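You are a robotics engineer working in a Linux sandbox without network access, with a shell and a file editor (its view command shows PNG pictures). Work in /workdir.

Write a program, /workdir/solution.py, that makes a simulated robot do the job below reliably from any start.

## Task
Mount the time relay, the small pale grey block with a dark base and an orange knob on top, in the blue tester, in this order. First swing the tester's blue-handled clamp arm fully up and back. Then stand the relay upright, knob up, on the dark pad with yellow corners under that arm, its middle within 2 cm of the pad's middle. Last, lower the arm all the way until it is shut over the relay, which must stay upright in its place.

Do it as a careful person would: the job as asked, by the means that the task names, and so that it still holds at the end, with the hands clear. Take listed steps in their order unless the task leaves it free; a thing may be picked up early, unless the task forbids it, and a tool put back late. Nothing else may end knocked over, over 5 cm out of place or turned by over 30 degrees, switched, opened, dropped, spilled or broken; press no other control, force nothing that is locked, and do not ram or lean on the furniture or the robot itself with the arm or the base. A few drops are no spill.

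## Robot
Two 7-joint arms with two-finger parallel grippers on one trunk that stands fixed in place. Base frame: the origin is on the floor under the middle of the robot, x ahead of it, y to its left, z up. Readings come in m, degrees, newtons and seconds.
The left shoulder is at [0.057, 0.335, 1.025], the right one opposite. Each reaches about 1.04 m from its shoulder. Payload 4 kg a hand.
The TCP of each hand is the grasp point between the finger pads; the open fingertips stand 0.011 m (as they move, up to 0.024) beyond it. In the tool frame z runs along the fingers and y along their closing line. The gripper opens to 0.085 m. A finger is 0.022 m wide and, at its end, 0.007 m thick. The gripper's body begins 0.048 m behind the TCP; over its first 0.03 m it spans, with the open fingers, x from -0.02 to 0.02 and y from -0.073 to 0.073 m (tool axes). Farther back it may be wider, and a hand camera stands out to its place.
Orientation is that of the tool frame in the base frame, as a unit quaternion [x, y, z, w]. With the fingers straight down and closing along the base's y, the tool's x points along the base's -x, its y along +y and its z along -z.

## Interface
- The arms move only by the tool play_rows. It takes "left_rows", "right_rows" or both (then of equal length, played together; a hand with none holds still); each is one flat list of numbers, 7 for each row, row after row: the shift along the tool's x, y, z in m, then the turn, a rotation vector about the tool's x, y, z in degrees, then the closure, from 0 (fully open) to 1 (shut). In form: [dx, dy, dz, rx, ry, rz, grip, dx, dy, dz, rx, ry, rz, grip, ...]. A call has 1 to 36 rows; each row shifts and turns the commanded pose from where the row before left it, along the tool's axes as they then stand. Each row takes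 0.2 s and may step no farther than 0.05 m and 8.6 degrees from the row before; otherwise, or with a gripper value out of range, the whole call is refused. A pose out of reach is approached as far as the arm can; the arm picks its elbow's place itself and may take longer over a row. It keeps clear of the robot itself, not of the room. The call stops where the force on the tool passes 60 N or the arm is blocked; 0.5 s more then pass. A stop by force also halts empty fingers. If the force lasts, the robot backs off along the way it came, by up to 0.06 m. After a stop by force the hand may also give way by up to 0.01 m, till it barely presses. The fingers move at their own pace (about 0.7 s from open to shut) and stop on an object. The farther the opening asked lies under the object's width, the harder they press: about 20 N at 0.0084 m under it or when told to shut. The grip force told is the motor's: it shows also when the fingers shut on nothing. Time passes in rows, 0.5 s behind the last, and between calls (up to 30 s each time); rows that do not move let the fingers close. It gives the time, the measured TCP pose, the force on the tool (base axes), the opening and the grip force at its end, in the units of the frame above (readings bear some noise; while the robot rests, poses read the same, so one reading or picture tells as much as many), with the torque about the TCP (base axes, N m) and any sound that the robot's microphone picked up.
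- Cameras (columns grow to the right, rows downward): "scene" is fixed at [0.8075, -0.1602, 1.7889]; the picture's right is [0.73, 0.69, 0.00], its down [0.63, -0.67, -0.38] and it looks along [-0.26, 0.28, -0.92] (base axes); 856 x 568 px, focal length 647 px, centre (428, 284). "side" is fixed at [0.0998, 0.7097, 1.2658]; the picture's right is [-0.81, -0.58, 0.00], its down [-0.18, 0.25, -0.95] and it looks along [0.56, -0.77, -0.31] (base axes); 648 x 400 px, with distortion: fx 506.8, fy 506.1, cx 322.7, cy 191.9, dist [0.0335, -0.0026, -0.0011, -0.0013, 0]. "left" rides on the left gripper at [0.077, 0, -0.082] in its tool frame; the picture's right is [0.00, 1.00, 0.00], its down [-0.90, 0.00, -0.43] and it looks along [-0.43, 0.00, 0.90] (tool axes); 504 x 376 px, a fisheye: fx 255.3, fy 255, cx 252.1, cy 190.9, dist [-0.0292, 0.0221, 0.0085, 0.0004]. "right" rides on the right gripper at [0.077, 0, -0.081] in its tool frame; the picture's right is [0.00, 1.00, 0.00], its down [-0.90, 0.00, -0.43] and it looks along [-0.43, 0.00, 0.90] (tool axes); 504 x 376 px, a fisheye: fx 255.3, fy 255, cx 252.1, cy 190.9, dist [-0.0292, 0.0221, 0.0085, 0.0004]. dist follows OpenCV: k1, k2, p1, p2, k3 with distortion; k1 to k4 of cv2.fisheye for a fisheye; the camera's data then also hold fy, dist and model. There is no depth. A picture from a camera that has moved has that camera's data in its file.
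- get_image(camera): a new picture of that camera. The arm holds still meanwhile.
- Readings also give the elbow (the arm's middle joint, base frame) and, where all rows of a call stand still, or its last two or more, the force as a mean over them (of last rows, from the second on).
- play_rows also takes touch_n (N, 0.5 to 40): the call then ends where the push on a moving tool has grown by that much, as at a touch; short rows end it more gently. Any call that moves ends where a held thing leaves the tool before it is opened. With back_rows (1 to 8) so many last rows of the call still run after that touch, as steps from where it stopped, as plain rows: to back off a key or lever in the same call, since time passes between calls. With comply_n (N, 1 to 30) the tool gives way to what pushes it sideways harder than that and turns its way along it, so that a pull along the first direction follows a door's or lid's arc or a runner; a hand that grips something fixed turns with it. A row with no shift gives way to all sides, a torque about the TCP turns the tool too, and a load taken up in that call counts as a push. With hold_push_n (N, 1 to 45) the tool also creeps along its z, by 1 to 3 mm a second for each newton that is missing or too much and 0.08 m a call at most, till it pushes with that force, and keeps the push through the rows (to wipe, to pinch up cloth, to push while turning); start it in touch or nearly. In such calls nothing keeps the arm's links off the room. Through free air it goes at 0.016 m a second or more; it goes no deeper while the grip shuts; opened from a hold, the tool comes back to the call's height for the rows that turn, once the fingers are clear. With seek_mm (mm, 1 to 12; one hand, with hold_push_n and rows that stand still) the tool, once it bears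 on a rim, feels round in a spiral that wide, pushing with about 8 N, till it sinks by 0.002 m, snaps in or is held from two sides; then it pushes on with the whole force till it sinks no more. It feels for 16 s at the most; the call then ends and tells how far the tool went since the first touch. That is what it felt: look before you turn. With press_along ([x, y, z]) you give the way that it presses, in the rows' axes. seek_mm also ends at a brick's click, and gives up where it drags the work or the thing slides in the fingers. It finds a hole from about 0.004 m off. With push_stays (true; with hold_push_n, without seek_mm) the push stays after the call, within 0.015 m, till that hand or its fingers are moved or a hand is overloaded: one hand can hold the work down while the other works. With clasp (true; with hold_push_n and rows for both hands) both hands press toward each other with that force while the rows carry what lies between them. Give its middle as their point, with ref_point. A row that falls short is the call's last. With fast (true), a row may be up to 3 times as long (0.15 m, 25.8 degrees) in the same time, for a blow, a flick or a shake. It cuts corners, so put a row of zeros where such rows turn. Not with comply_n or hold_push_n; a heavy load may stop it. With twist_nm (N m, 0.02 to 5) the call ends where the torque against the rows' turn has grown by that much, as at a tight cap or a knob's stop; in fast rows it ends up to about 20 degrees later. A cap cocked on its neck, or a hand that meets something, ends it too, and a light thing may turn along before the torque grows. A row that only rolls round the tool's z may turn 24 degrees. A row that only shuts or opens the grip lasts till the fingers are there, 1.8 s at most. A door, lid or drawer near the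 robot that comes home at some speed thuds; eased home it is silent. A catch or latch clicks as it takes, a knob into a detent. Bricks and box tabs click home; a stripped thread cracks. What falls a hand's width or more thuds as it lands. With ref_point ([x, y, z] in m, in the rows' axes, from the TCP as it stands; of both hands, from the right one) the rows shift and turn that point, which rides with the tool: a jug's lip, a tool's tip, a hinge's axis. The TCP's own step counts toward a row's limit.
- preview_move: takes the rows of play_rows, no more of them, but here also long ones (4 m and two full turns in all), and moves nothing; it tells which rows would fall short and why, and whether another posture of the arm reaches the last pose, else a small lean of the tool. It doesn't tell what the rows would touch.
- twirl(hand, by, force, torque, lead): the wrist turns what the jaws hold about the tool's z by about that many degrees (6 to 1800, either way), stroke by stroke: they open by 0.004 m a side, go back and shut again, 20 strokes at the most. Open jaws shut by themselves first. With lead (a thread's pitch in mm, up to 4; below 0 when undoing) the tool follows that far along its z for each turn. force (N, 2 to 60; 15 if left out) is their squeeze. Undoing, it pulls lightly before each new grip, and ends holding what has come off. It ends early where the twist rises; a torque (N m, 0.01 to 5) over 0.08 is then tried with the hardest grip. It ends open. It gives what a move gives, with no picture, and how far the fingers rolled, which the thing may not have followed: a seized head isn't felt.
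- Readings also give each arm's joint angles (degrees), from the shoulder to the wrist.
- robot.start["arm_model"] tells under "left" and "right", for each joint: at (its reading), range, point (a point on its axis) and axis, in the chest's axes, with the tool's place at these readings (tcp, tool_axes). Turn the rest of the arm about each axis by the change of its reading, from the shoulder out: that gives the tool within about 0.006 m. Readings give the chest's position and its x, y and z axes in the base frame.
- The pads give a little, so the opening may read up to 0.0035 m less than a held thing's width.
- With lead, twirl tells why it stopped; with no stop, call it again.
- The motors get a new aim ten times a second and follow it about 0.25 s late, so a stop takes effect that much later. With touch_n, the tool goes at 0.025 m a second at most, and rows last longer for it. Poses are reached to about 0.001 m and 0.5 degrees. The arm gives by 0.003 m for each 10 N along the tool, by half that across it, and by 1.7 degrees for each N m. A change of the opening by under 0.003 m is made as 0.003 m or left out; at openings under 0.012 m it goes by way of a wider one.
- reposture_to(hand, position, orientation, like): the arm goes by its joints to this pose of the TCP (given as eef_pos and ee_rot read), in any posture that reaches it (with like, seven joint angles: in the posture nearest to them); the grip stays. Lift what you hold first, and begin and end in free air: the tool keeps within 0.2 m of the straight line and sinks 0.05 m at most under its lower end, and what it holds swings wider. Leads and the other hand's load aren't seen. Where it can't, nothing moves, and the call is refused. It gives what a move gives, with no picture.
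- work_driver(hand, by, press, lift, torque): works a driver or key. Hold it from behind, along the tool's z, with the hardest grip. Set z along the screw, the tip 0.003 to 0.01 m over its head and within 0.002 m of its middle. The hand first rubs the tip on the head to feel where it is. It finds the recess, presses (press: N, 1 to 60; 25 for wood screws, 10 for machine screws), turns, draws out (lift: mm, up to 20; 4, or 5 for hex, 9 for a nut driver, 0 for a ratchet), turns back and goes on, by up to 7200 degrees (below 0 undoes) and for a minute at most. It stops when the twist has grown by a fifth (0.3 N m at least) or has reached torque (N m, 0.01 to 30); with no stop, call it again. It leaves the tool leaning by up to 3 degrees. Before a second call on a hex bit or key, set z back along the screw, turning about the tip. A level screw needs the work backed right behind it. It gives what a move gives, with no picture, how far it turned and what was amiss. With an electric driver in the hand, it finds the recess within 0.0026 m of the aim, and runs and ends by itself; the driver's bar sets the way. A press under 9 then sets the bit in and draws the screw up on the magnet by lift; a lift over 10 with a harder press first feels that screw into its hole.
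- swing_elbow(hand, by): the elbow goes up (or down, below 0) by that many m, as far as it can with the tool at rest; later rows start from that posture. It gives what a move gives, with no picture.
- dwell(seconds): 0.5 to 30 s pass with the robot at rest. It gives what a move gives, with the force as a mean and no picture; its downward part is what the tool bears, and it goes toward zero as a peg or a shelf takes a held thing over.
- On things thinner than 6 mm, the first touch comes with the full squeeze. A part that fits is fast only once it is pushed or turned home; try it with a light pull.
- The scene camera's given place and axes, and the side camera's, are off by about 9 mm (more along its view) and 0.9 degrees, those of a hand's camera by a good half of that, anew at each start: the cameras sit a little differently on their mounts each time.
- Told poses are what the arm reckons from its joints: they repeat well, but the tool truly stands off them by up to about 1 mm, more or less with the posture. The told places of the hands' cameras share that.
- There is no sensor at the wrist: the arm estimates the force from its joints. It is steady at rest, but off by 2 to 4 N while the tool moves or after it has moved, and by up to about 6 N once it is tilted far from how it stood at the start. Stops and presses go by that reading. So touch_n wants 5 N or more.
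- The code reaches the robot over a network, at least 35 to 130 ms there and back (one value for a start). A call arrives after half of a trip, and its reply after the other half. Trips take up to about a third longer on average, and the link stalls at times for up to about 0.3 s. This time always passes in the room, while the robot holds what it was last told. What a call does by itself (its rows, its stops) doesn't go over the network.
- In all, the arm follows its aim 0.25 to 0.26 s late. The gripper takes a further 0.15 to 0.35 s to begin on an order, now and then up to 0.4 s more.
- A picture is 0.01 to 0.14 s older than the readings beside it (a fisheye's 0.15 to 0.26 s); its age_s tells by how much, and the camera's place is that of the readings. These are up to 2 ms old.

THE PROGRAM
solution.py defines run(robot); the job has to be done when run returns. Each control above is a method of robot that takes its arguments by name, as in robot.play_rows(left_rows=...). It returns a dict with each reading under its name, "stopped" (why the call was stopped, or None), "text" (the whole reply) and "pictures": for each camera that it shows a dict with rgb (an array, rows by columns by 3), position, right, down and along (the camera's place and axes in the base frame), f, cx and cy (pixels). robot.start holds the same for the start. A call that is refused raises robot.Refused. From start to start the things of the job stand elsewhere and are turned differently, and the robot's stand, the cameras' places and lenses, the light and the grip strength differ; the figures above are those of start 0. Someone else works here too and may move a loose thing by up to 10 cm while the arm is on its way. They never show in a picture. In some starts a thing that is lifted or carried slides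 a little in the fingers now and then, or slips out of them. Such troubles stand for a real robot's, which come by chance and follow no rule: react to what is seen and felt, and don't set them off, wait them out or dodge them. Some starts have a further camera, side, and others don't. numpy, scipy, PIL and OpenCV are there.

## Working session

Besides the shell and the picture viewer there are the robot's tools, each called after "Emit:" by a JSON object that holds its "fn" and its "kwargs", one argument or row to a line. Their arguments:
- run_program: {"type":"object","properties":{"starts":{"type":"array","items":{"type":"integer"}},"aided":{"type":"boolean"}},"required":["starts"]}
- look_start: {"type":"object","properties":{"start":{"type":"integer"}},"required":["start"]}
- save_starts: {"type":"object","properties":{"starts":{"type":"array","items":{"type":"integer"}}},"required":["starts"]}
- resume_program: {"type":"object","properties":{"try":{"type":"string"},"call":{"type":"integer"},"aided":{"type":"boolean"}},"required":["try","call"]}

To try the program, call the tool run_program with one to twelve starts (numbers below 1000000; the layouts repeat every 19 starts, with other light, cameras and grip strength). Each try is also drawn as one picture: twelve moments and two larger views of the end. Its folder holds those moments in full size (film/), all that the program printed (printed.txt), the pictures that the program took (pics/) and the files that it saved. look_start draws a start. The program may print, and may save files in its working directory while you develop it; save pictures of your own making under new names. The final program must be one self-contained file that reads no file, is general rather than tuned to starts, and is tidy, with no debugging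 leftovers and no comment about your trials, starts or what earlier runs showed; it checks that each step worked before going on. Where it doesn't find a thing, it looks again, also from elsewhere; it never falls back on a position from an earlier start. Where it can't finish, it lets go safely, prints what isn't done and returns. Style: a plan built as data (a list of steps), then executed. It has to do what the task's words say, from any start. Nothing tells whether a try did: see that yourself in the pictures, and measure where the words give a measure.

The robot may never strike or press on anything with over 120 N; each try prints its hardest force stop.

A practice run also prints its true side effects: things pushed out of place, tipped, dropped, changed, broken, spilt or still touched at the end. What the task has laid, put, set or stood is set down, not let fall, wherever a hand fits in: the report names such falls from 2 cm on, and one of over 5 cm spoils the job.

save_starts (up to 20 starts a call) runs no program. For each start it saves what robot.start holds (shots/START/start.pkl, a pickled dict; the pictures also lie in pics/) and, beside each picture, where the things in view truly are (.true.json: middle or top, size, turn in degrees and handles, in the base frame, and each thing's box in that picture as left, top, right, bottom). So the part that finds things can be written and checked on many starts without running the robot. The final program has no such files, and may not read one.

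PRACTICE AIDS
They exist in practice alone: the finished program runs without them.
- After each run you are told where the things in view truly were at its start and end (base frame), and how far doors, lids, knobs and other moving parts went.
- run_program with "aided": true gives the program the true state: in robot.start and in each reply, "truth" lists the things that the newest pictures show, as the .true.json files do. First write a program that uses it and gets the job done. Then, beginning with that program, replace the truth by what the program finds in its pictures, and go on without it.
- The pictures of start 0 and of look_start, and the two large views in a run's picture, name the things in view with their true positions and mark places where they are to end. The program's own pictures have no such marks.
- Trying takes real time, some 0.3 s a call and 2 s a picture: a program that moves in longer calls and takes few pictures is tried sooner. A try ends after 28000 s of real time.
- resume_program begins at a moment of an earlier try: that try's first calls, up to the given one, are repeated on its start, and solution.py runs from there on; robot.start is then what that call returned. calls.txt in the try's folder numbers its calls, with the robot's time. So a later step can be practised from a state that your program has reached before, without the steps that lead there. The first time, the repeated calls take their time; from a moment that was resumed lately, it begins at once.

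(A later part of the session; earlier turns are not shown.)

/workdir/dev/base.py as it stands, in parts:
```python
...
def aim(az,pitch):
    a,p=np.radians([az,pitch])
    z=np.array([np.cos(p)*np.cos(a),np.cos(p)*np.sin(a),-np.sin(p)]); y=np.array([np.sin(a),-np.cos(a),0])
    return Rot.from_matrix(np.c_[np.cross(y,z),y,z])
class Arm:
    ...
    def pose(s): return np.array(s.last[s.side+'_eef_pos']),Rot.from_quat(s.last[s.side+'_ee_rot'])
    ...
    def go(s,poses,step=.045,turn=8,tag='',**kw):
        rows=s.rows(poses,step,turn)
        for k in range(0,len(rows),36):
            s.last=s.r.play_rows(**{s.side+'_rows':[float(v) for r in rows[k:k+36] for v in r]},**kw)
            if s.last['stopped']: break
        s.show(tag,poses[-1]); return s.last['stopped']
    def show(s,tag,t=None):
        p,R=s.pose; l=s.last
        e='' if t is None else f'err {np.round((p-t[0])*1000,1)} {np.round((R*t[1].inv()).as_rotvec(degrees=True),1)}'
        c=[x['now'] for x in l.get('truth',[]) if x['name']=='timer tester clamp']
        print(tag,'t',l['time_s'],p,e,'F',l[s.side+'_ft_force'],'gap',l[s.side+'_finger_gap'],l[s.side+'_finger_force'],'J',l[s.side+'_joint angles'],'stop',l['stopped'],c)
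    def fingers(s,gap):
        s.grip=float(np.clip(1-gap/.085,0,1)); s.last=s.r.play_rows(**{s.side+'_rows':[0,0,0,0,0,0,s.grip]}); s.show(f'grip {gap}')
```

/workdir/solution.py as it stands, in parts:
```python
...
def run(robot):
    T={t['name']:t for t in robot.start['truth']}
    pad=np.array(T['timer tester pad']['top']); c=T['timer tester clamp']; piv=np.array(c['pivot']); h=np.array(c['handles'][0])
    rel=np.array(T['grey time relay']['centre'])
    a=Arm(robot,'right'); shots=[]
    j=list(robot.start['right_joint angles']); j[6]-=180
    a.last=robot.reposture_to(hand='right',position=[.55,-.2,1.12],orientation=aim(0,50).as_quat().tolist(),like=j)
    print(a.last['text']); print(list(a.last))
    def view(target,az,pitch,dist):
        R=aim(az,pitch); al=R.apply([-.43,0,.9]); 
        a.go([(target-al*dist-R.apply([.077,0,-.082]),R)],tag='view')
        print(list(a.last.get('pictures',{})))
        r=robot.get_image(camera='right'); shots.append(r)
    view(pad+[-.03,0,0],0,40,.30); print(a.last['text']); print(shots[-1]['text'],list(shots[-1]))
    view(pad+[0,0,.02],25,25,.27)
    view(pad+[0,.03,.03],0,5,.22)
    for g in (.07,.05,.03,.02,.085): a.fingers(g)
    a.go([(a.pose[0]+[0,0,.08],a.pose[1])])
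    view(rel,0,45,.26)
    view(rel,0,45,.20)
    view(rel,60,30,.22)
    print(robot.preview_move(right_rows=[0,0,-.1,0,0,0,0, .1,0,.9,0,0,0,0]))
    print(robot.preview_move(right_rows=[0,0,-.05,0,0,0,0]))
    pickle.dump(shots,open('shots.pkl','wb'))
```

View /tmp/v.png

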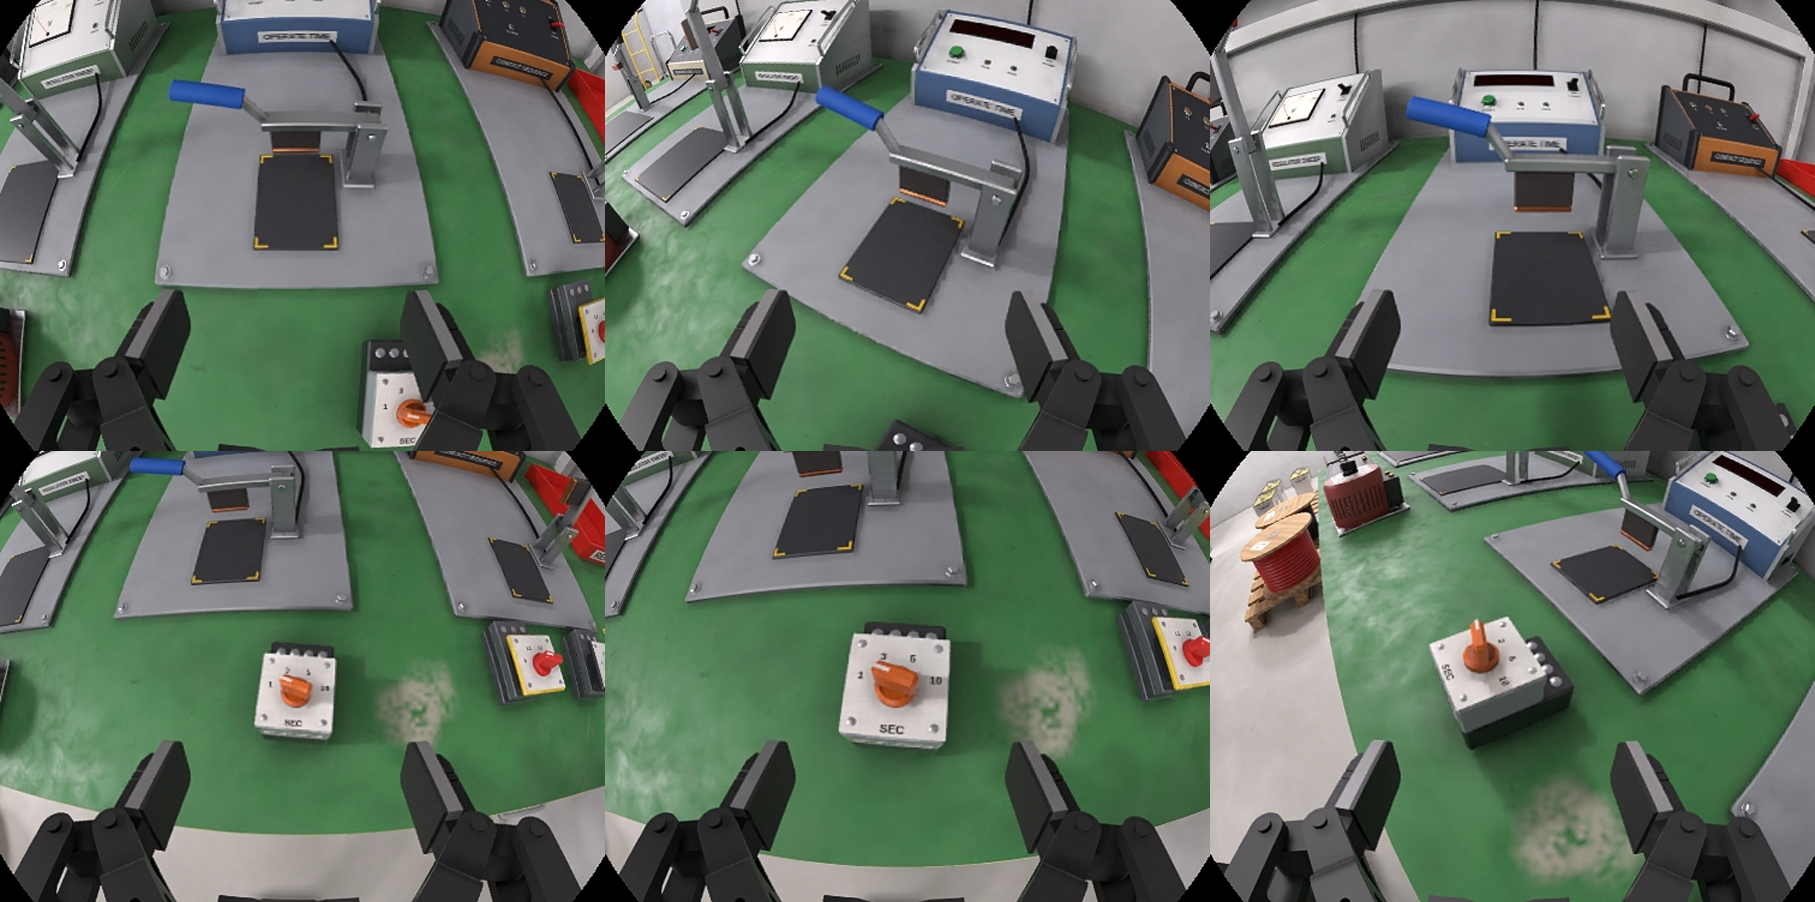

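```bash
cd /workdir; cat > dev/cam0.py <<'E'
import numpy as np,cv2,pickle
def project(p,P):
    d=(np.asarray(P)-p['position'])@np.c_[p['right'],p['down'],p['along']]
    r=np.hypot(d[...,0],d[...,1])+1e-12; th=np.arctan2(r,d[...,2]);k=p['dist']
    s=th*(1+k[0]*th**2+k[1]*th**4+k[2]*th**6+k[3]*th**8)/r
    return np.stack([p['cx']+p['f']*s*d[...,0],p['cy']+p['fy']*s*d[...,1]],-1)
def plane(p,o,u,v,half,res=.0004):
    g=np.arange(-half,half,res);P=o+g[None,:,None]*np.array(u)+g[:,None,None]*np.array(v)
    im=cv2.remap(p['rgb'],project(p,P).astype('f4'),None,cv2.INTER_CUBIC)[...,::-1].copy()
    for t in np.arange(-half,half,.01):
        for s in np.arange(-half,half,.01):
            cv2.circle(im,(int(round((t+half)/res)),int(round((s+half)/res))),3 if abs(t)+abs(s)<1e-6 else 1,(0,0,255),-1)
    return im
E
python3 - <<'E'
import sys;sys.path.insert(0,'dev')
from cam0 import *
from scipy.optimize import least_squares
from scipy.spatial.transform import Rotation as Rot
S=[s['pictures']['right'] for s in pickle.load(open('runs/002_start3/shots.pkl','rb'))]
pad=np.array([.9,.04,.802]);sg=np.array([[1,1,0],[1,-1,0],[-1,1,0],[-1,-1,0]])
obs=[]
for i,p in enumerate(S[:5]):
    c=p['rgb'].astype(float);Y=np.minimum(c[...,0],c[...,1])-c[...,2]
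    for s in sg:
        u=project(p,pad+s*[.05,.035,0]);yy,xx=np.mgrid[:376,:504];w=np.clip(Y-15,0,None)*(np.hypot(xx-u[0],yy-u[1])<18)
        obs.append((i,s,np.array([(w*xx).sum(),(w*yy).sum()])/w.sum()))
def fix(p,x):
    A=np.c_[p['right'],p['down'],p['along']];B=A@Rot.from_rotvec(x[3:6]).as_matrix()
    return dict(p,position=p['position']+A@x[:3],right=B[:,0],down=B[:,1],along=B[:,2])
f=lambda x:np.concatenate([project(fix(S[i],x),pad+s*[x[6],x[7],0])-u for i,s,u in obs])
r=least_squares(f,[0]*6+[.05,.035]);print(r.x.round(4),np.abs(r.fun).max(),r.fun.std())
S=[fix(p,r.x) for p in S]
a=plane(S[2],np.array([.938,.055,.872]),[0,-1,0],[0,0,-1],.12)
b=plane(S[0],pad,[0,-1,0],[-1,0,0],.06,.0002)
c,s=np.cos(np.radians(-5)),np.sin(np.radians(-5))
d=plane(S[4],np.array([.716,-.044,.85]),[s,-c,0],[-c,-s,0],.06,.0002)
cv2.imwrite('/tmp/v.png',np.hstack([a[:600],b[:600],d[:600]]))
E
```

```text
[ 0.0122 -0.005   0.0078 -0.0123 -0.0307  0.006   0.05    0.0336] 4.725364492216016 2.176966473597852
```

View /tmp/v.png

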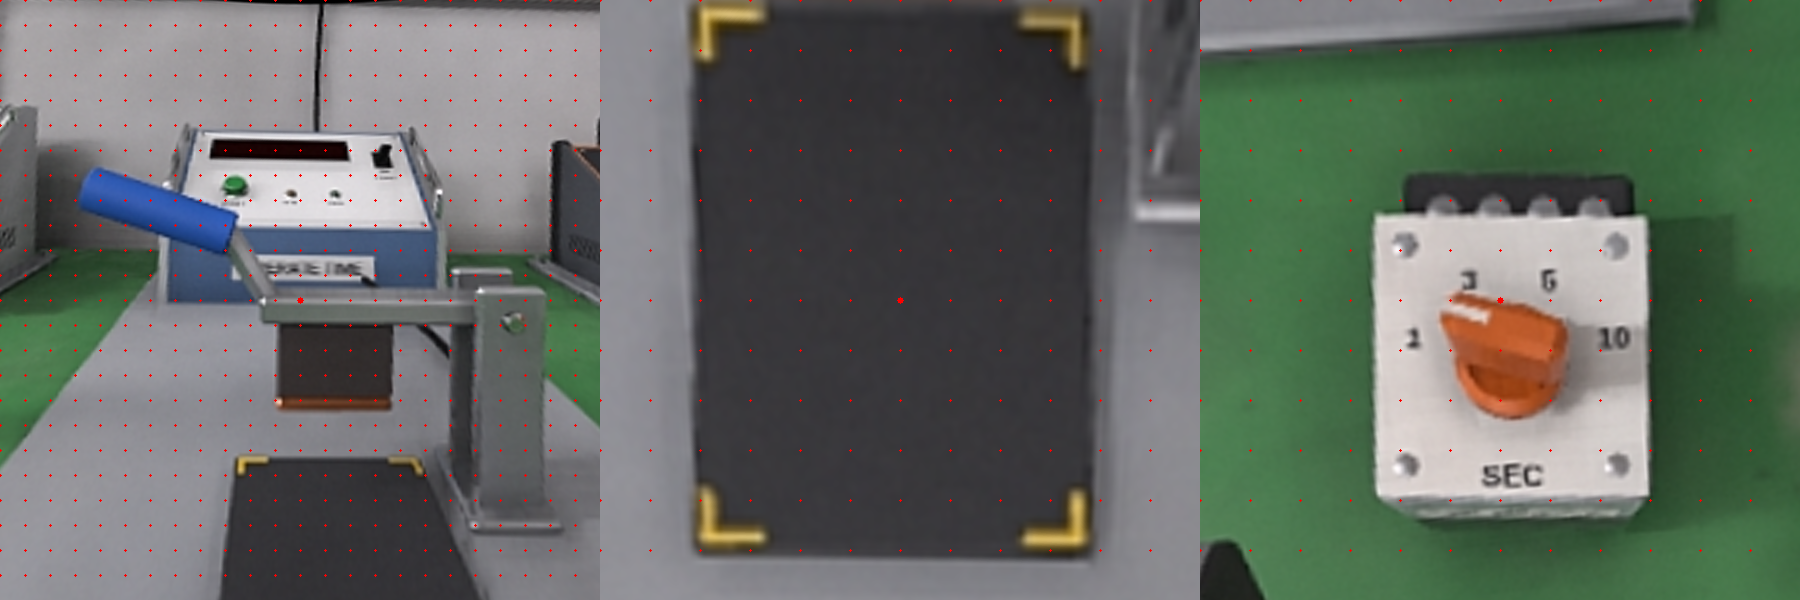

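```bash
cd /workdir; python3 - <<'E'
import sys;sys.path.insert(0,'dev')
from cam0 import *
from scipy.optimize import least_squares
from scipy.spatial.transform import Rotation as Rot
np.set_printoptions(suppress=True,linewidth=150)
S=[s['pictures']['right'] for s in pickle.load(open('runs/002_start3/shots.pkl','rb'))]
print({k:v for k,v in S[0].items() if k!='rgb'})
pad=np.array([.9,.04,.802]);sg=np.array([[1,1,0],[1,-1,0],[-1,1,0],[-1,-1,0]])
obs=[]
for i,p in enumerate(S[:6]):
    c=p['rgb'].astype(float);Y=np.minimum(c[...,0],c[...,1])-c[...,2]
    m=((Y>20)&(c[...,1]>.72*c[...,0])&(c[...,1]<1.05*c[...,0])).astype('u1');n,L,st,ce=cv2.connectedComponentsWithStats(cv2.dilate(m,np.ones((3,3))))
    for s in sg:
        u=project(p,pad+s*[.05,.035,0]);k=1+np.argmin(np.linalg.norm(ce[1:]-u,axis=1));yy,xx=np.mgrid[:376,:504];w=np.clip(Y-10,0,None)*(L==k)
        o=np.array([(w*xx).sum(),(w*yy).sum()])/w.sum()
        if np.linalg.norm(o-u)<20: obs.append((i,s,o)); print(i,(o-u).round(1),end=' ')
    print()
def fix(p,x):
    A=np.c_[p['right'],p['down'],p['along']];B=A@Rot.from_rotvec(x[3:6]).as_matrix()
    return dict(p,position=p['position']+A@x[:3],right=B[:,0],down=B[:,1],along=B[:,2])
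f=lambda x:np.concatenate([project(fix(S[i],x),pad+s*[x[6],x[7],0])-u for i,s,u in obs])
r=least_squares(f,[0]*6+[.05,.035]);print(r.x.round(4),np.abs(r.fun).max(),r.fun.std());print(r.fun.round(1))
E
```

```text
{'position': array([0.7461, 0.0395, 1.0728]), 'right': array([-0.0075, -1.    ,  0.0027]), 'down': array([-0.912 ,  0.0058, -0.4102]), 'along': array([ 0.4102, -0.0055, -0.912 ]), 'f': 255.3, 'cx': 252.1, 'cy': 190.9, 'fy': 255.0, 'dist': array([-0.0292,  0.0221,  0.0085,  0.0004]), 'model': 'fisheye', 'age_s': 0.228}
0 [ 0. -5.] 0 [-3.6 -3.4] 0 [-4.  -1.9] 0 [-4.5 -1.8] 
1 [-1.5  1.7] 1 [-1.9  1.8] 1 [-2.3  3.4] 1 [-3.1  3.4] 
2 [-5.6  3.7] 2 [-5.   3.5] 2 [-6.3  7.3] 2 [-6.2  7.2] 
3 [-3.   3.1] 3 [-3.4  2.7] 3 [-3.3  3.8] 3 [-3.9  3.5] 
4 [-4.7 -2.8] 4 [-5.5 -3.1] 4 [-5.7 -1.5] 4 [-6.8 -1.9] 
5 [-3.4 -2.7] 5 [-3.9 -3.2] 5 [-4.7 -1.9] 5 [-4.8 -2.6] 
[ 0.0077 -0.0067  0.0035 -0.018  -0.0113  0.0086  0.05    0.0342] 5.261018428907079 2.140592855267101
[-3.3  5.3 -0.1  3.   0.7  3.7  0.4  3.2 -1.4 -1.  -1.7 -1.4 -1.4 -0.6 -2.  -0.9  2.1 -1.9  1.2 -2.3  0.7 -2.4  0.3 -2.4 -0.8 -3.8 -1.1 -4.1 -0.7
 -3.1 -1.1 -3.6 -0.4  2.6 -0.4  1.8  0.2  3.1  0.   2.5  2.3  0.2  2.7  0.6  2.   0.6  1.8  1.4]
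```

```bash
cd /workdir; cat dev/base.py > solution.py; cat >> solution.py <<'E'
def run(robot):
    T={t['name']:t for t in robot.start['truth']}
    pad=np.array(T['timer tester pad']['top']); c=T['timer tester clamp']; piv=np.array(c['pivot']); h=np.array(c['handles'][0])
    a=Arm(robot,'right'); shots=[]
    def snap(tag):
        a.last=robot.dwell(seconds=.5); r=robot.get_image(camera='right'); r['tag']=tag; r['pose']=(a.pose[0],a.pose[1].as_quat()); shots.append(r)
        pickle.dump(shots,open('shots.pkl','wb'))
        T.update({t['name']:t for t in r['truth']})
        print('   snap',tag,T['timer tester clamp']['now'],[T['grey time relay'][k] for k in ('centre','yaw','tilt')])
    def vp(target,az,pitch,dist,roll=0):
        R=aim(az,pitch)*Rot.from_euler('z',roll,degrees=True); al=R.apply([-.43,0,.9])
        return target-al*dist-R.apply([.077,0,-.082]),R
    p,R=vp(pad+[-.03,0,0],0,45,.33)
    a.last=robot.reposture_to(hand='right',position=(p+[0,0,.1]).tolist(),orientation=R.as_quat().tolist(),like=[10,45,-30,90,-60,-40,60]); a.show('rep')
    a.go([(p,R)],tag='v'); snap('pad')
    a.go([vp(pad,35,30,.27)],tag='v'); snap('pad')
    z=aim(15,20).apply([0,0,1])
    def fork(th,back=0):
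        Q=Rot.from_euler('x',th,degrees=True); d=Q.apply([0,np.cos(np.radians(18)),np.sin(np.radians(18))])
        y=np.cross(z,d); y/=np.linalg.norm(y)
        return piv+Q.apply(h-piv)-back*z,Rot.from_matrix(np.c_[np.cross(y,z),y,z])
    a.grip=1-.05/.085
    a.go([fork(0,.13)],tag='pre'); snap('pre')
    a.go([fork(0,.004)],step=.02,tag='in'); snap('in')
    a.fingers(.016); a.fingers(.022)
    for t in (3,6,12,30,50,70,77): a.go([fork(x) for x in np.linspace(a.__dict__.get('th',0),t,5)[1:]],tag=f'th{t}'); a.th=t; print(a.last['text'].split('\n')[9:]); snap('sw')
    a.go([fork(x) for x in np.arange(77.5,88,.5)],tag='end',touch_n=12); print(a.last['text'].split('\n')[9:]); snap('open')
    a.go([fork(80)]); a.fingers(.05); a.go([fork(80,.13)],step=.03); snap('opened')
    rel=np.array(T['grey time relay']['centre'])
    a.grip=1-.072/.085
    a.go([vp(rel,0,45,.26)],tag='v'); snap('relay')
    rel=np.array(T['grey time relay']['centre']); yaw=T['grey time relay']['yaw']+90
    off=np.array([-.012,0,.016]); R=aim(yaw,42); g=rel+Rot.from_euler('z',yaw,degrees=True).apply(off)
    a.go([(g+[-.03,0,.07],R)],tag='above'); snap('above')
    a.go([(g,R)],step=.015,tag='down'); snap('down')
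    a.fingers(0); snap('grip')
    a.go([(g+[0,0,.03],R)],step=.015,tag='lift'); snap('lift')
    q=pad+[0,0,.03]+off; R=aim(0,42)
    a.go([(q+[-.08,0,.018],R),(q+[0,0,.015],R)],step=.025,tag='carry'); snap('hover')
    a.go([(q+[0,0,-.005],R)],step=.001,tag='set',touch_n=6); snap('set')
    a.fingers(.072); a.go([(q+[-.05,0,.05],R),(q+[-.1,0,.12],R)],step=.02,tag='away'); snap('placed')
    a.grip=1-.05/.085
    a.go([fork(80,.13)],tag='pre'); a.go([fork(80,.004)],step=.02,tag='in'); a.fingers(.022); a.th=80
    for t in (75,50,20,10,6,3): a.go([fork(x) for x in np.linspace(a.th,t,5)[1:]],tag=f'th{t}'); a.th=t; print(a.last['text'].split('\n')[9:])
    snap('sw')
    a.go([fork(x) for x in np.arange(2.5,-8,-.5)],tag='end',touch_n=12); print(a.last['text'].split('\n')[9:]); snap('shut')
    a.go([fork(0)]); a.fingers(.05); a.go([fork(0,.13)],step=.03); snap('done')
E
```

```text
(no output)
```

Emit:
{"fn": "run_program", "kwargs": {
  "starts": [3],
  "aided": true
}}

```text
start 3: the program ran to its end; ended at 114 s after 89 calls; force stops 0; side effects: none; picture: runs/003_start3/film.png
truly, at the start (base frame, m): timer tester clamp middle [0.938, 0.053, 0.876], turned to -0.0 degrees (shut 0.0, open 80.0); grey time relay middle [0.716, -0.044, 0.82], turned -95.0 degrees; timer tester pad top [0.9, 0.04, 0.802], turned -90.0 degrees; grey time relay delay dial middle [0.701, -0.042, 0.861], turned to 0.0 degrees (shut 0.0, open 150.0); yellow cam switch knob middle [0.729, -0.281, 0.856], turned to 0.0 degrees (shut 0.0, open 150.0)
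truly, at the end (base frame, m): timer tester clamp middle [0.938, 0.053, 0.876], turned to -0.0 degrees (shut 0.0, open 80.0); grey time relay middle [0.768, 0.045, 0.82], turned -90.0 degrees; timer tester pad top [0.9, 0.04, 0.802], turned -90.0 degrees; grey time relay delay dial middle [0.753, 0.045, 0.861], turned to 0.0 degrees (shut 0.0, open 150.0); regulator tester clamp middle [0.969, 0.365, 0.995], turned to 80.0 degrees (shut 0.0, open 80.0); red voltage regulator knob middle [0.68, 0.42, 0.889], turned to 0.0 degrees (shut 0.0, open 270.0); red voltage regulator middle [0.692, 0.421, 0.834], turned -86.0 degrees; yellow cam switch knob middle [0.729, -0.281, 0.856], turned to 0.0 degrees (shut 0.0, open 150.0); yellow cam switch middle [0.747, -0.28, 0.817], turned -86.0 degrees; timer tester start button middle [1.205, 0.1, 0.891], slid to -0.0 (shut 0.0, open 0.003); timer tester power switch middle [1.239, -0.04, 0.92], turned to -0.0 degrees (shut 0.0, open 50.0)
truly, parts that move: timer tester clamp turns from 0 (shut) to 80 (open) degrees: -0 at the start, -0 to 0.2 on the way, -0 at the end; grey time relay delay dial turns from 0 (shut) to 150 (open) degrees: 0 at the start, 0 to 0 on the way, 0 at the end; yellow cam switch knob turns from 0 (shut) to 150 (open) degrees: 0 at the start, 0 to 0 on the way, 0 at the end; regulator tester clamp turns from 0 (shut) to 80 (open) degrees: 80 at the start, 80 to 80 on the way, 80 at the end; red voltage regulator knob turns from 0 (shut) to 270 (open) degrees: 0 at the start, 0 to 0 on the way, 0 at the end; black cam switch knob turns from 0 (shut) to 150 (open) degrees: 0 at the start, 0 to 0 on the way, 0 at the end; contact sequence tester clamp turns from 0 (shut) to 80 (open) degrees: 80 at the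 start, 80 to 80 on the way, 80 at the end; timer tester start button slides from 0 (shut) to 3 (open) mm: -0 at the start, -0 to -0 on the way, -0 at the end
, 'chest axes: [[1.0, 0.0, 0.0004], [0.0, 1.0, 0.0001], [-0.0004, -0.0001, 1.0]]', 'stops so far: 3']
th3 t 102.7 [0.9391 0.1077 0.9306] err [ 1.1 -2.2 14.5] [ 0.3 -0.6 -0.2] F [-8.5, -9.4, 22.4] gap 0.0257 0.1 J [27.8, 74.7, -13.1, 36.1, -78.5, -19.9, 149.8] stop None [-0.0]
['right_eef_pos: [0.9391, 0.1077, 0.9306]', 'right_ee_rot: [0.626, 0.523, 0.524, 0.245]', 'right_ft_force: [-8.5, -9.4, 22.4]', 'right_ft_torque: [0.13, 0.41, 0.57]', 'right_finger_gap: 0.0257', 'right_finger_force: 0.1', 'right_joint angles: [27.8, 74.7, -13.1, 36.1, -78.5, -19.9, 149.8]', 'right_elbow: [0.4211, -0.1459, 1.1371]', "right joints allow a turn about the tool's z of: [360.0, -30.0]", 'chest position: [-0.0007, -0.0002, 1.0249]', 'chest axes: [[1.0, 0.0, 0.0008], [0.0, 1.0, 0.0002], [-0.0008, -0.0002, 1.0]]', 'stops so far: 3']
   snap sw -0.0 [[0.768, 0.045, 0.82], -90.0, 0]
end t 105.7 [0.9395 0.108  0.9332] err [ 1.5 -7.7 42.4] [ 8.2  1.  -3.2] F [-5.9, -6.9, 4.2] gap 0.0248 0.0 J [28.0, 74.4, -12.3, 36.4, -77.7, -19.8, 149.4] stop stopped in row 5 (right hand): the force on the tool changed by as much as was asked; the commanded pose now lies on the row's line, as far along as the tool got [-0.0]
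['right_eef_pos: [0.9395, 0.108, 0.9332]', 'right_ee_rot: [0.619, 0.527, 0.524, 0.252]', 'right_ft_force: [-5.9, -6.9, 4.2]', 'right_ft_torque: [0.2, 0.4, 0.74]', 'right_finger_gap: 0.0248', 'right_finger_force: 0.0', 'right_joint angles: [28.0, 74.4, -12.3, 36.4, -77.7, -19.8, 149.4]', 'right_elbow: [0.42, -0.1449, 1.139]', "right joints allow a turn about the tool's z of: [360.0, -20.0]", 'chest position: [-0.0002, -0.0001, 1.0249]', 'chest axes: [[1.0, 0.0, 0.0002], [0.0, 1.0, 0.0001], [-0.0002, -0.0001, 1.0]]', 'stops so far: 3', "stopped in row 5 (right hand): the force on the tool changed by as much as was asked; the commanded pose now lies on the row's line, as far along as the tool got"]
   snap shut -0.0 [[0.768, 0.045, 0.82], -90.0, 0]
 t 107.5 [0.9412 0.1094 0.9323] err [ 3.2 -2.6 23.3] [ 0.1 -1.1 -0.1] F [-8.1, -8.6, 21.3] gap 0.0244 0.0 J [28.1, 75.1, -12.5, 35.1, -79.1, -19.7, 153.0] stop None [-0.0]
grip 0.05 t 110.8 [0.9456 0.1037 0.9479]  F [3.3, -2.6, 8.2] gap 0.0508 0.0 J [27.7, 73.9, -12.2, 35.5, -78.7, -19.6, 152.6] stop None [-0.0]
 t 112.6 [0.8125 0.0892 0.9126] err [ -7.5   8.8 -40.9] [-0.3  2.2  0.3] F [-2.3, -2.8, -1.3] gap 0.0505 0.0 J [26.9, 60.1, -17.3, 74.5, -46.2, -34.4, 115.3] stop None [-0.0]
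   snap done -0.0 [[0.768, 0.045, 0.82], -90.0, 0]
```

```bash
cd /workdir/runs/003_start3; grep -v "^\['" printed.txt | grep -v 'snap' | sed 's/ J \[[^]]*\]//' | cut -c1-230 | head -30
```

```text
rep t 9.5 [0.7637 0.0402 1.1   ]  F [1.0, -2.1, 1.2] gap 0.0851 0.0 stop None [-0.0]
v t 10.8 [0.7638 0.0398 0.9996] err [-0.1 -0.2 -0.3] [-0.1  0.2 -0. ] F [-1.5, -3.7, -0.9] gap 0.0851 0.1 stop None [-0.0]
v t 14.4 [ 0.8024 -0.0288  0.9164] err [ 0.6 -0.   0. ] [-0.1 -0.1 -0.1] F [-2.2, -1.0, 1.0] gap 0.0851 0.0 stop None [-0.0]
pre t 18.4 [0.8198 0.0793 0.9527] err [-0.2 -1.1 -0.8] [0.2 0.1 0.3] F [-3.1, -2.9, -0.7] gap 0.0505 0.1 stop None [-0.0]
in t 21.6 [0.9344 0.1103 0.9109] err [ 0.  -0.7  0.5] [-0.3 -0.1 -0.2] F [-2.5, -1.8, 1.0] gap 0.0505 0.0 stop None [-0.0]
grip 0.016 t 24.2 [0.9343 0.1104 0.9111]  F [-2.7, -1.4, 0.9] gap 0.0175 19.5 stop None [0.0]
grip 0.022 t 26.4 [0.9344 0.112  0.9113]  F [-3.0, -0.7, -0.6] gap 0.0221 0.0 stop None [0.0]
th3 t 27.8 [0.9372 0.1105 0.9123] err [-0.8  0.6 -3.8] [-0.1  0.4 -0.1] F [-2.6, -0.1, -3.4] gap 0.0224 1.7 stop None [0.1]
th6 t 30.2 [0.9372 0.1056 0.9106] err [ -0.8  -1.8 -12.5] [-0.3  0.9  0.1] F [-2.4, 0.1, -1.0] gap 0.0228 1.6 stop None [0.2]
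th12 t 33.2 [0.9351 0.1007 0.9089] err [ -2.9  -0.6 -27.8] [-0.6  1.4  0. ] F [-3.0, 0.6, -2.6] gap 0.0228 2.1 stop stopped in row 4 (right hand): the arm was blocked (hand on something outside); the commanded pose is now the meas
th30 t 36.6 [0.9274 0.0789 0.9011] err [-10.6   3.8 -71.4] [-1.6  3.9  0.9] F [-2.8, -1.0, -4.1] gap 0.0211 12.5 stop stopped in row 4 (right hand): the arm was blocked (hand on something outside); the commanded pose is now the me
th50 t 40.3 [0.9142 0.0543 0.896 ] err [ -23.8   19.6 -104.7] [-0.9  7.1  2.6] F [-2.9, -2.0, -1.7] gap 0.0188 0.1 stop stopped in row 5 (right hand): the arm was blocked (hand on something outside); the commanded pose is now the 
th70 t 43.1 [ 0.9372 -0.0131  1.0112] err [-0.8 -0.2 -2.2] [-0.3 -0.2 -0.5] F [-3.3, -2.2, 0.6] gap 0.0221 0.0 stop None [0.0]
th77 t 45.5 [ 0.9381 -0.0304  1.014 ] err [ 0.1 -0.2  0.2] [-0.3  0.2  0.1] F [-1.0, -1.3, 1.0] gap 0.0221 0.1 stop None [0.0]
end t 51.4 [ 0.9382 -0.055   1.0111] err [0.2 1.  0.6] [ 0.3 -0.1  0.2] F [-1.0, -0.3, 0.7] gap 0.0221 0.1 stop None [0.0]
 t 53.4 [ 0.9382 -0.0377  1.0131] err [ 0.2 -0.1 -0.2] [-0.1  0.2 -0.5] F [-1.5, -2.0, 1.0] gap 0.0221 0.1 stop None [0.0]
grip 0.05 t 54.8 [ 0.9384 -0.0382  1.0132]  F [-2.2, -0.9, 0.0] gap 0.0502 0.0 stop None [0.0]
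 t 56.3 [ 0.8199 -0.0691  1.0585] err [-0.1  0.2  0.7] [ 0.1 -0.1 -0.5] F [-2.1, -1.2, 1.3] gap 0.0502 0.0 stop None [0.0]
v t 59.0 [ 0.6326 -0.0455  0.9536] err [-0.5 -1.5  1.5] [-0.1 -0.2  0.1] F [0.3, -1.5, 1.1] gap 0.0719 0.0 stop None [0.0]
above t 61.0 [ 0.6744 -0.0424  0.9056] err [ 0.4  0.6 -0.4] [0.2 0.3 0.1] F [-1.2, -2.0, 1.8] gap 0.0719 0.0 stop None [0.0]
down t 64.1 [ 0.7045 -0.0435  0.8369] err [ 0.5 -0.5  0.9] [-0.1 -0.1 -0.1] F [-1.9, -2.5, 0.1] gap 0.0719 0.0 stop None [0.0]
grip 0 t 66.9 [ 0.7039 -0.0433  0.8362]  F [-2.5, -3.1, -0.4] gap 0.0591 32.7 stop None [0.0]
lift t 68.9 [ 0.7043 -0.0435  0.8664] err [ 0.3 -0.5  0.4] [0.1 0.  0. ] F [-0.7, -4.0, -1.1] gap 0.0591 32.9 stop None [0.0]
carry t 72.5 [0.8506 0.0374 0.8614] err [-37.4  -2.6  -1.6] [-0.8  1.2 -1. ] F [0.8, -2.8, 2.2] gap 0.0013 1.5 stop stopped in row 9 (right hand): the held thing left the tool; the commanded pose is now the measured one [0.0]
set t 83.1 [0.8856 0.0408 0.8434] err [-2.4  0.8  0.4] [0.  0.4 0. ] F [-1.5, -0.9, -0.5] gap 0.0 24.6 stop None [0.0]
grip 0.072 t 85.7 [0.8862 0.04   0.8432]  F [-2.9, -0.6, -1.5] gap 0.0719 0.0 stop None [0.0]
away t 88.1 [0.7873 0.0403 0.9677] err [-0.7  0.3 -0.3] [ 0.2 -0.2  0.2] F [-0.9, -1.6, 0.5] gap 0.0719 0.1 stop None [0.0]
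pre t 90.7 [ 0.8178 -0.0671  1.0588] err [-2.2  2.2  1. ] [-0.3  0.2  0.2] F [-2.6, -0.1, -0.1] gap 0.0502 0.1 stop None [0.0]
in t 92.6 [ 0.9364 -0.0404  1.0149] err [ 2.  -1.8  0.2] [ 0.  -0.2 -0.2] F [-2.8, -1.7, 0.8] gap 0.0502 0.1 stop None [0.0]
grip 0.022 t 93.7 [ 0.9369 -0.0407  1.0144]  F [-1.8, -3.4, 0.6] gap 0.0221 0.0 stop None [0.0]
```

```bash
cd /workdir/runs/003_start3; grep -A1 "^th" printed.txt | grep "^\[" | python3 -c "
import sys,ast
for l in sys.stdin:
    d=ast.literal_eval(l); print([x.replace('right_','') for x in d if not any(k in x for k in ('ee_rot','elbow','chest axes','allow','finger'))])
" | cut -c1-400; grep -v "^\['" printed.txt | grep -v 'snap' | sed 's/ J \[[^]]*\]//' | cut -c1-200 | sed -n 31,36p
cat > /workdir/dev/sheet.py <<'E'
import pickle,cv2,numpy as np,sys
S=pickle.load(open(sys.argv[1]+'/shots.pkl','rb'));idx=[int(i) for i in sys.argv[2].split(',')]
t=[]
for i in idx:
    p=list(S[i]['pictures'].values())[0];m=cv2.resize(p['rgb'][...,::-1],(504,376));cv2.putText(m,f"{i} {S[i].get('tag','')}",(200,360),0,.6,(0,255,255),2);t.append(m)
while len(t)%3:t.append(0*m)
cv2.imwrite('/tmp/v.png',np.vstack([np.hstack(t[k:k+3]) for k in range(0,len(t),3)]))
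E
python3 /workdir/dev/sheet.py . 3,5,7,17,18,19
```

```text
['eef_pos: [0.9372, 0.1105, 0.9123]', 'ft_force: [-2.6, -0.1, -3.4]', 'ft_torque: [0.16, -0.09, 0.28]', 'joint angles: [25.9, 76.7, -21.9, 35.5, -73.2, -22.8, 152.6]', 'chest position: [0.0001, 0.0, 1.0249]']
['eef_pos: [0.9372, 0.1056, 0.9106]', 'ft_force: [-2.4, 0.1, -1.0]', 'ft_torque: [0.09, 0.15, 0.3]', 'joint angles: [25.3, 76.4, -22.4, 36.3, -73.3, -22.6, 150.2]', 'chest position: [0.0002, 0.0, 1.0249]']
['eef_pos: [0.9351, 0.1007, 0.9089]', 'ft_force: [-3.0, 0.6, -2.6]', 'ft_torque: [0.11, 0.12, 0.29]', 'joint angles: [24.3, 75.9, -24.4, 37.9, -71.6, -23.3, 144.9]', 'chest position: [0.0002, 0.0, 1.0249]', 'stops so far: 1', 'stopped in row 4 (right hand): the arm was blocked (hand on something outside); the commanded pose is now the measured one']
['eef_pos: [0.9274, 0.0789, 0.9011]', 'ft_force: [-2.8, -1.0, -4.1]', 'ft_torque: [0.07, 0.2, 0.26]', 'joint angles: [21.2, 73.4, -25.8, 43.7, -71.2, -22.4, 129.2]', 'chest position: [0.0002, 0.0, 1.0249]', 'stops so far: 2', 'stopped in row 4 (right hand): the arm was blocked (hand on something outside); the commanded pose is now the measured one']
['eef_pos: [0.9142, 0.0543, 0.896]', 'ft_force: [-2.9, -2.0, -1.7]', 'ft_torque: [0.23, -0.43, 0.36]', 'joint angles: [15.7, 71.0, -31.8, 50.8, -68.3, -22.0, 111.4]', 'chest position: [0.0001, -0.0001, 1.0249]', 'stops so far: 3', 'stopped in row 5 (right hand): the arm was blocked (hand on something outside); the commanded pose is now the measured one']
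['eef_pos: [0.9372, -0.0131, 1.0112]', 'ft_force: [-3.3, -2.2, 0.6]', 'ft_torque: [0.08, 0.17, 0.28]', 'joint angles: [8.5, 63.3, -36.7, 55.4, -60.8, -24.0, 88.9]', 'chest position: [0.0001, 0.0, 1.0249]', 'stops so far: 3']
['eef_pos: [0.9381, -0.0304, 1.014]', 'ft_force: [-1.0, -1.3, 1.0]', 'ft_torque: [0.16, 0.24, 0.19]', 'joint angles: [5.8, 62.8, -38.9, 56.8, -60.5, -23.1, 83.4]', 'chest position: [0.0001, 0.0, 1.0249]', 'stops so far: 3']
['eef_pos: [0.9379, -0.0256, 1.0145]', 'ft_force: [-2.5, -1.3, 0.5]', 'ft_torque: [-0.01, -0.04, 0.43]', 'joint angles: [9.1, 61.0, -30.6, 56.6, -62.2, -20.0, 79.9]', 'chest position: [0.0001, 0.0, 1.0249]', 'stops so far: 3']
['eef_pos: [0.9375, 0.0349, 1.0004]', 'ft_force: [-1.4, -3.1, 0.9]', 'ft_torque: [0.31, 0.19, 0.44]', 'joint angles: [18.4, 63.8, -21.5, 49.5, -71.5, -19.5, 107.1]', 'chest position: [0.0001, 0.0, 1.0249]', 'stops so far: 3']
['eef_pos: [0.9386, 0.0914, 0.9544]', 'ft_force: [-3.9, -2.6, 1.4]', 'ft_torque: [0.23, 0.03, 0.33]', 'joint angles: [25.3, 71.2, -16.5, 39.6, -79.4, -20.1, 138.0]', 'chest position: [0.0001, 0.0, 1.0249]', 'stops so far: 3']
['eef_pos: [0.9396, 0.1008, 0.9404]', 'ft_force: [-4.2, -4.8, 6.5]', 'ft_torque: [0.19, 0.07, 0.39]', 'joint angles: [26.8, 73.3, -14.6, 37.5, -78.9, -20.0, 145.0]', 'chest position: [-0.0001, -0.0001, 1.0249]', 'stops so far: 3']
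['eef_pos: [0.9388, 0.1069, 0.9313]', 'ft_force: [-2.4, -5.4, 13.8]', 'ft_torque: [0.2, 0.38, 0.6]', 'joint angles: [27.5, 74.4, -13.7, 36.4, -78.9, -20.0, 148.5]', 'chest position: [-0.0003, -0.0001, 1.0249]', 'stops so far: 3']
['eef_pos: [0.9391, 0.1077, 0.9306]', 'ft_force: [-8.5, -9.4, 22.4]', 'ft_torque: [0.13, 0.41, 0.57]', 'joint angles: [27.8, 74.7, -13.1, 36.1, -78.5, -19.9, 149.8]', 'chest position: [-0.0007, -0.0002, 1.0249]', 'stops so far: 3']
th75 t 95.1 [ 0.9379 -0.0256  1.0145] err [-0.1 -0.3  0.6] [ 0.1  0.2 -0.2] F [-2.5, -1.3, 0.5] gap 0.0221 0.0 stop None [0.0]
th50 t 96.6 [0.9375 0.0349 1.0004] err [-0.5  0.2 -0.3] [-0.4 -0.4  0.1] F [-1.4, -3.1, 0.9] gap 0.0221 0.1 stop None [0.0]
th20 t 98.0 [0.9386 0.0914 0.9544] err [0.6 0.3 0.8] [ 0.1  0.2 -0.1] F [-3.9, -2.6, 1.4] gap 0.0221 0.0 stop None [0.0]
th10 t 99.4 [0.9396 0.1008 0.9404] err [ 1.6 -2.7  8.2] [ 0.3 -0.3 -0.2] F [-4.2, -4.8, 6.5] gap 0.0221 0.2 stop None [-0.0]
th6 t 100.7 [0.9388 0.1069 0.9313] err [ 0.8 -0.5  8.2] [-0.3 -0.5 -0. ] F [-2.4, -5.4, 13.8] gap 0.0241 0.0 stop None [-0.0]
th3 t 102.7 [0.9391 0.1077 0.9306] err [ 1.1 -2.2 14.5] [ 0.3 -0.6 -0.2] F [-8.5, -9.4, 22.4] gap 0.0257 0.1 stop None [-0.0]
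```

View /tmp/v.png

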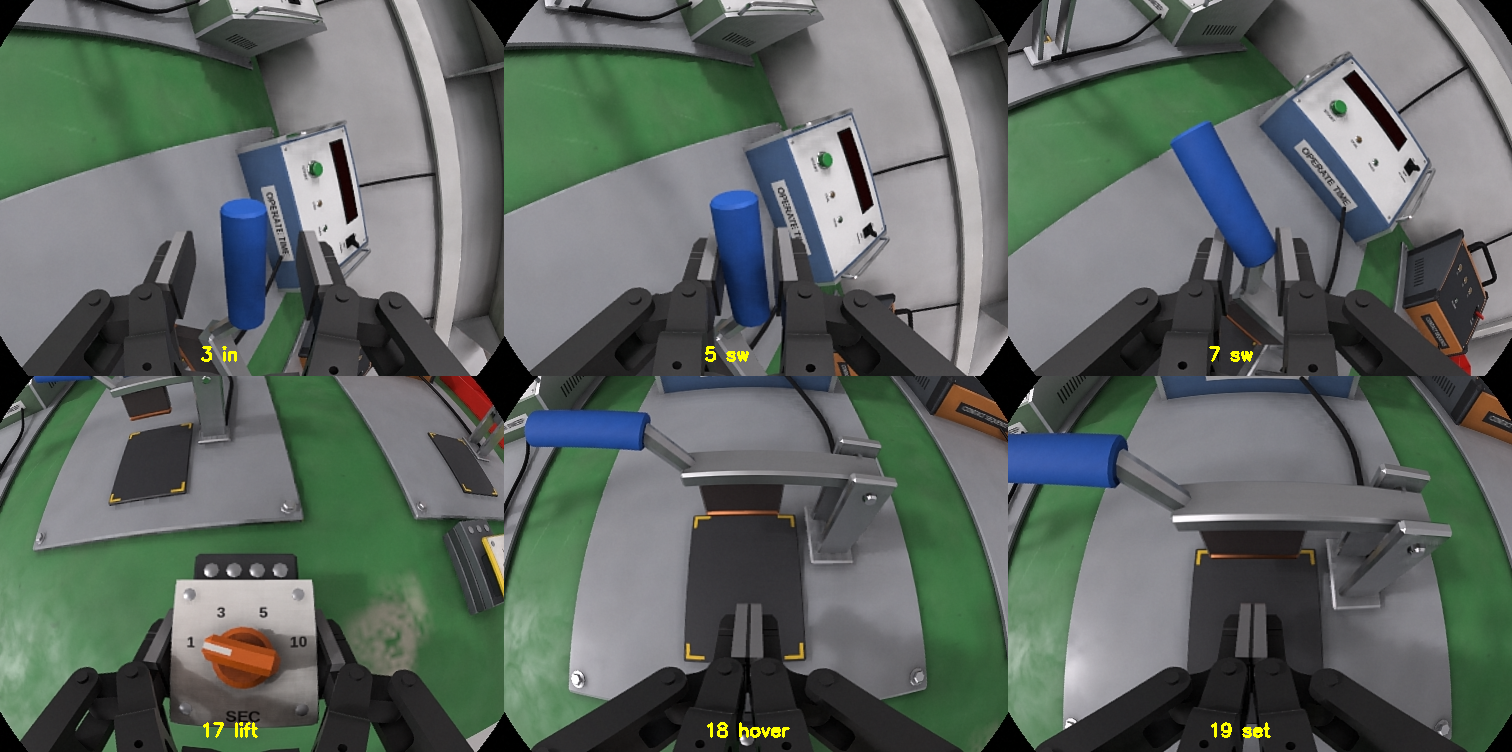

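```bash
cd /workdir; sed -n 10,17p runs/003_start3/calls.txt | tr '\n' ';'; cat dev/base.py > solution.py; cat >> solution.py <<'E'
def run(robot):
    a=Arm(robot,'right'); a.grip=1-.022/.085
    def rel(d,n=1,**kw):
        r=[*a.pose[1].inv().apply(np.array(d)/n),0,0,0,a.grip]*n
        l=a.last=robot.play_rows(right_rows=[float(v) for v in r],**kw)
        print(d,kw,l['time_s'],l['right_eef_pos'],l['right_ft_force'],l['right_finger_gap'],l['right_finger_force'],l['right_joint angles'][1],[x['now'] for x in l['truth'] if x['name']=='timer tester clamp'],l['stopped'],[x for x in l['text'].split('\n') if 'sound' in x or 'heard' in x])
    for k in range(7): rel([0,-.0005,.002])
    rel([0,.0035,-.014],2)
    rel([0,-.005,.02],10,touch_n=8)
    rel([0,0,0],2)
    rel([0,-.005,.02],10,touch_n=20)
E
```

```text
10 19.5 s get_image;11 21.6 s play_rows;12 22.6 s dwell;13 22.7 s get_image;14 24.2 s play_rows;15 26.4 s play_rows;16 27.8 s play_rows;17 28.8 s dwell;
```

Emit:
{"fn": "resume_program", "kwargs": {
  "try": "003_start3",
  "call": 15,
  "aided": true
}}

```text
start 3: the program ran to its end; ended at 40 s after 11 calls; force stops 0; side effects: timer rig clamp is still touched; picture: runs/004_start3/film.png
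truly, at the start (base frame, m): timer tester clamp middle [0.938, 0.053, 0.876], turned to -0.0 degrees (shut 0.0, open 80.0); grey time relay middle [0.716, -0.044, 0.82], turned -95.0 degrees; timer tester pad top [0.9, 0.04, 0.802], turned -90.0 degrees; grey time relay delay dial middle [0.701, -0.042, 0.861], turned to 0.0 degrees (shut 0.0, open 150.0); yellow cam switch knob middle [0.729, -0.281, 0.856], turned to 0.0 degrees (shut 0.0, open 150.0)
truly, at the end (base frame, m): timer tester clamp middle [0.938, 0.053, 0.877], turned to 0.2 degrees (shut 0.0, open 80.0); grey time relay middle [0.716, -0.044, 0.82], turned -95.0 degrees; timer tester pad top [0.9, 0.04, 0.802], turned -90.0 degrees; timer tester start button middle [1.205, 0.1, 0.891], slid to -0.0 (shut 0.0, open 0.003); grey time relay delay dial middle [0.701, -0.042, 0.861], turned to 0.0 degrees (shut 0.0, open 150.0); regulator tester clamp middle [0.969, 0.365, 0.995], turned to 80.0 degrees (shut 0.0, open 80.0); timer tester power switch middle [1.239, -0.04, 0.92], turned to -0.0 degrees (shut 0.0, open 50.0); red voltage regulator knob middle [0.68, 0.42, 0.889], turned to 0.0 degrees (shut 0.0, open 270.0); regulator tester power switch middle [1.237, 0.37, 0.936], turned to -0.0 degrees (shut 0.0, open 50.0); red voltage regulator middle [0.692, 0.421, 0.834], turned -86.0 degrees; yellow cam switch middle [0.747, -0.28, 0.817], turned -86.0 degrees; yellow cam switch knob middle [0.729, -0.281, 0.856], turned to 0.0 degrees (shut 0.0, open 150.0)
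truly, parts that move: timer tester clamp turns from 0 (shut) to 80 (open) degrees: -0 at the start, -0 to 0.2 on the way, 0.2 at the end; grey time relay delay dial turns from 0 (shut) to 150 (open) degrees: 0 at the start, 0 to 0 on the way, 0 at the end; yellow cam switch knob turns from 0 (shut) to 150 (open) degrees: 0 at the start, 0 to 0 on the way, 0 at the end; regulator tester clamp turns from 0 (shut) to 80 (open) degrees: 80 at the start, 80 to 80 on the way, 80 at the end; red voltage regulator knob turns from 0 (shut) to 270 (open) degrees: 0 at the start, 0 to 0 on the way, 0 at the end; black cam switch knob turns from 0 (shut) to 150 (open) degrees: 0 at the start, 0 to 0 on the way, 0 at the end; contact sequence tester clamp turns from 0 (shut) to 80 (open) degrees: 80 at the start, 80 to 80 on the way, 80 at the end; timer tester power switch turns from 0 (shut) to 50 (open) degrees: -0 at the start, -0 to -0 on the way, -0 at the end
[0, -0.0005, 0.002] {} 27.2 [0.9347, 0.1106, 0.9132] [-2.9, -2.1, -0.1] 0.0221 0.1 76.2 [0.0] None []
[0, -0.0005, 0.002] {} 28.7 [0.934, 0.1104, 0.9144] [-2.6, -0.9, -2.8] 0.0224 1.1 75.9 [0.1] None []
[0, -0.0005, 0.002] {} 29.4 [0.934, 0.1103, 0.9146] [-3.0, 0.1, -3.7] 0.0224 1.7 75.9 [0.2] None []
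[0, -0.0005, 0.002] {} 30.2 [0.9336, 0.109, 0.9146] [-3.2, 0.1, -4.8] 0.0228 1.2 75.7 [0.2] None []
[0, -0.0005, 0.002] {} 30.9 [0.9334, 0.1085, 0.9144] [-2.7, 0.2, -4.5] 0.0224 1.6 75.6 [0.2] None []
[0, -0.0005, 0.002] {} 31.7 [0.9331, 0.1077, 0.9144] [-3.0, 0.5, -3.2] 0.0228 1.5 75.5 [0.2] None []
[0, -0.0005, 0.002] {} 32.4 [0.9331, 0.1076, 0.9145] [-3.5, 0.6, -2.8] 0.0228 2.3 75.5 [0.2] None []
[0, 0.0035, -0.014] {} 33.3 [0.9355, 0.1096, 0.9137] [-3.5, -3.6, -0.1] 0.0228 1.6 76.2 [0.2] None []
[0, -0.005, 0.02] {'touch_n': 8} 35.9 [0.9331, 0.1051, 0.9137] [-1.7, 0.0, -2.6] 0.0228 1.8 75.5 [0.2] None []
[0, 0, 0] {} 36.8 [0.9332, 0.1051, 0.9138] [-2.0, -0.2, -2.5] 0.0228 1.7 75.5 [0.2] None []
[0, -0.005, 0.02] {'touch_n': 20} 39.9 [0.9312, 0.0993, 0.9128] [-1.4, 0.0, -2.9] 0.0228 1.7 74.7 [0.2] stopped in row 10 (right hand): the arm was blocked (hand on something outside); the commanded pose is now the measured one []
```

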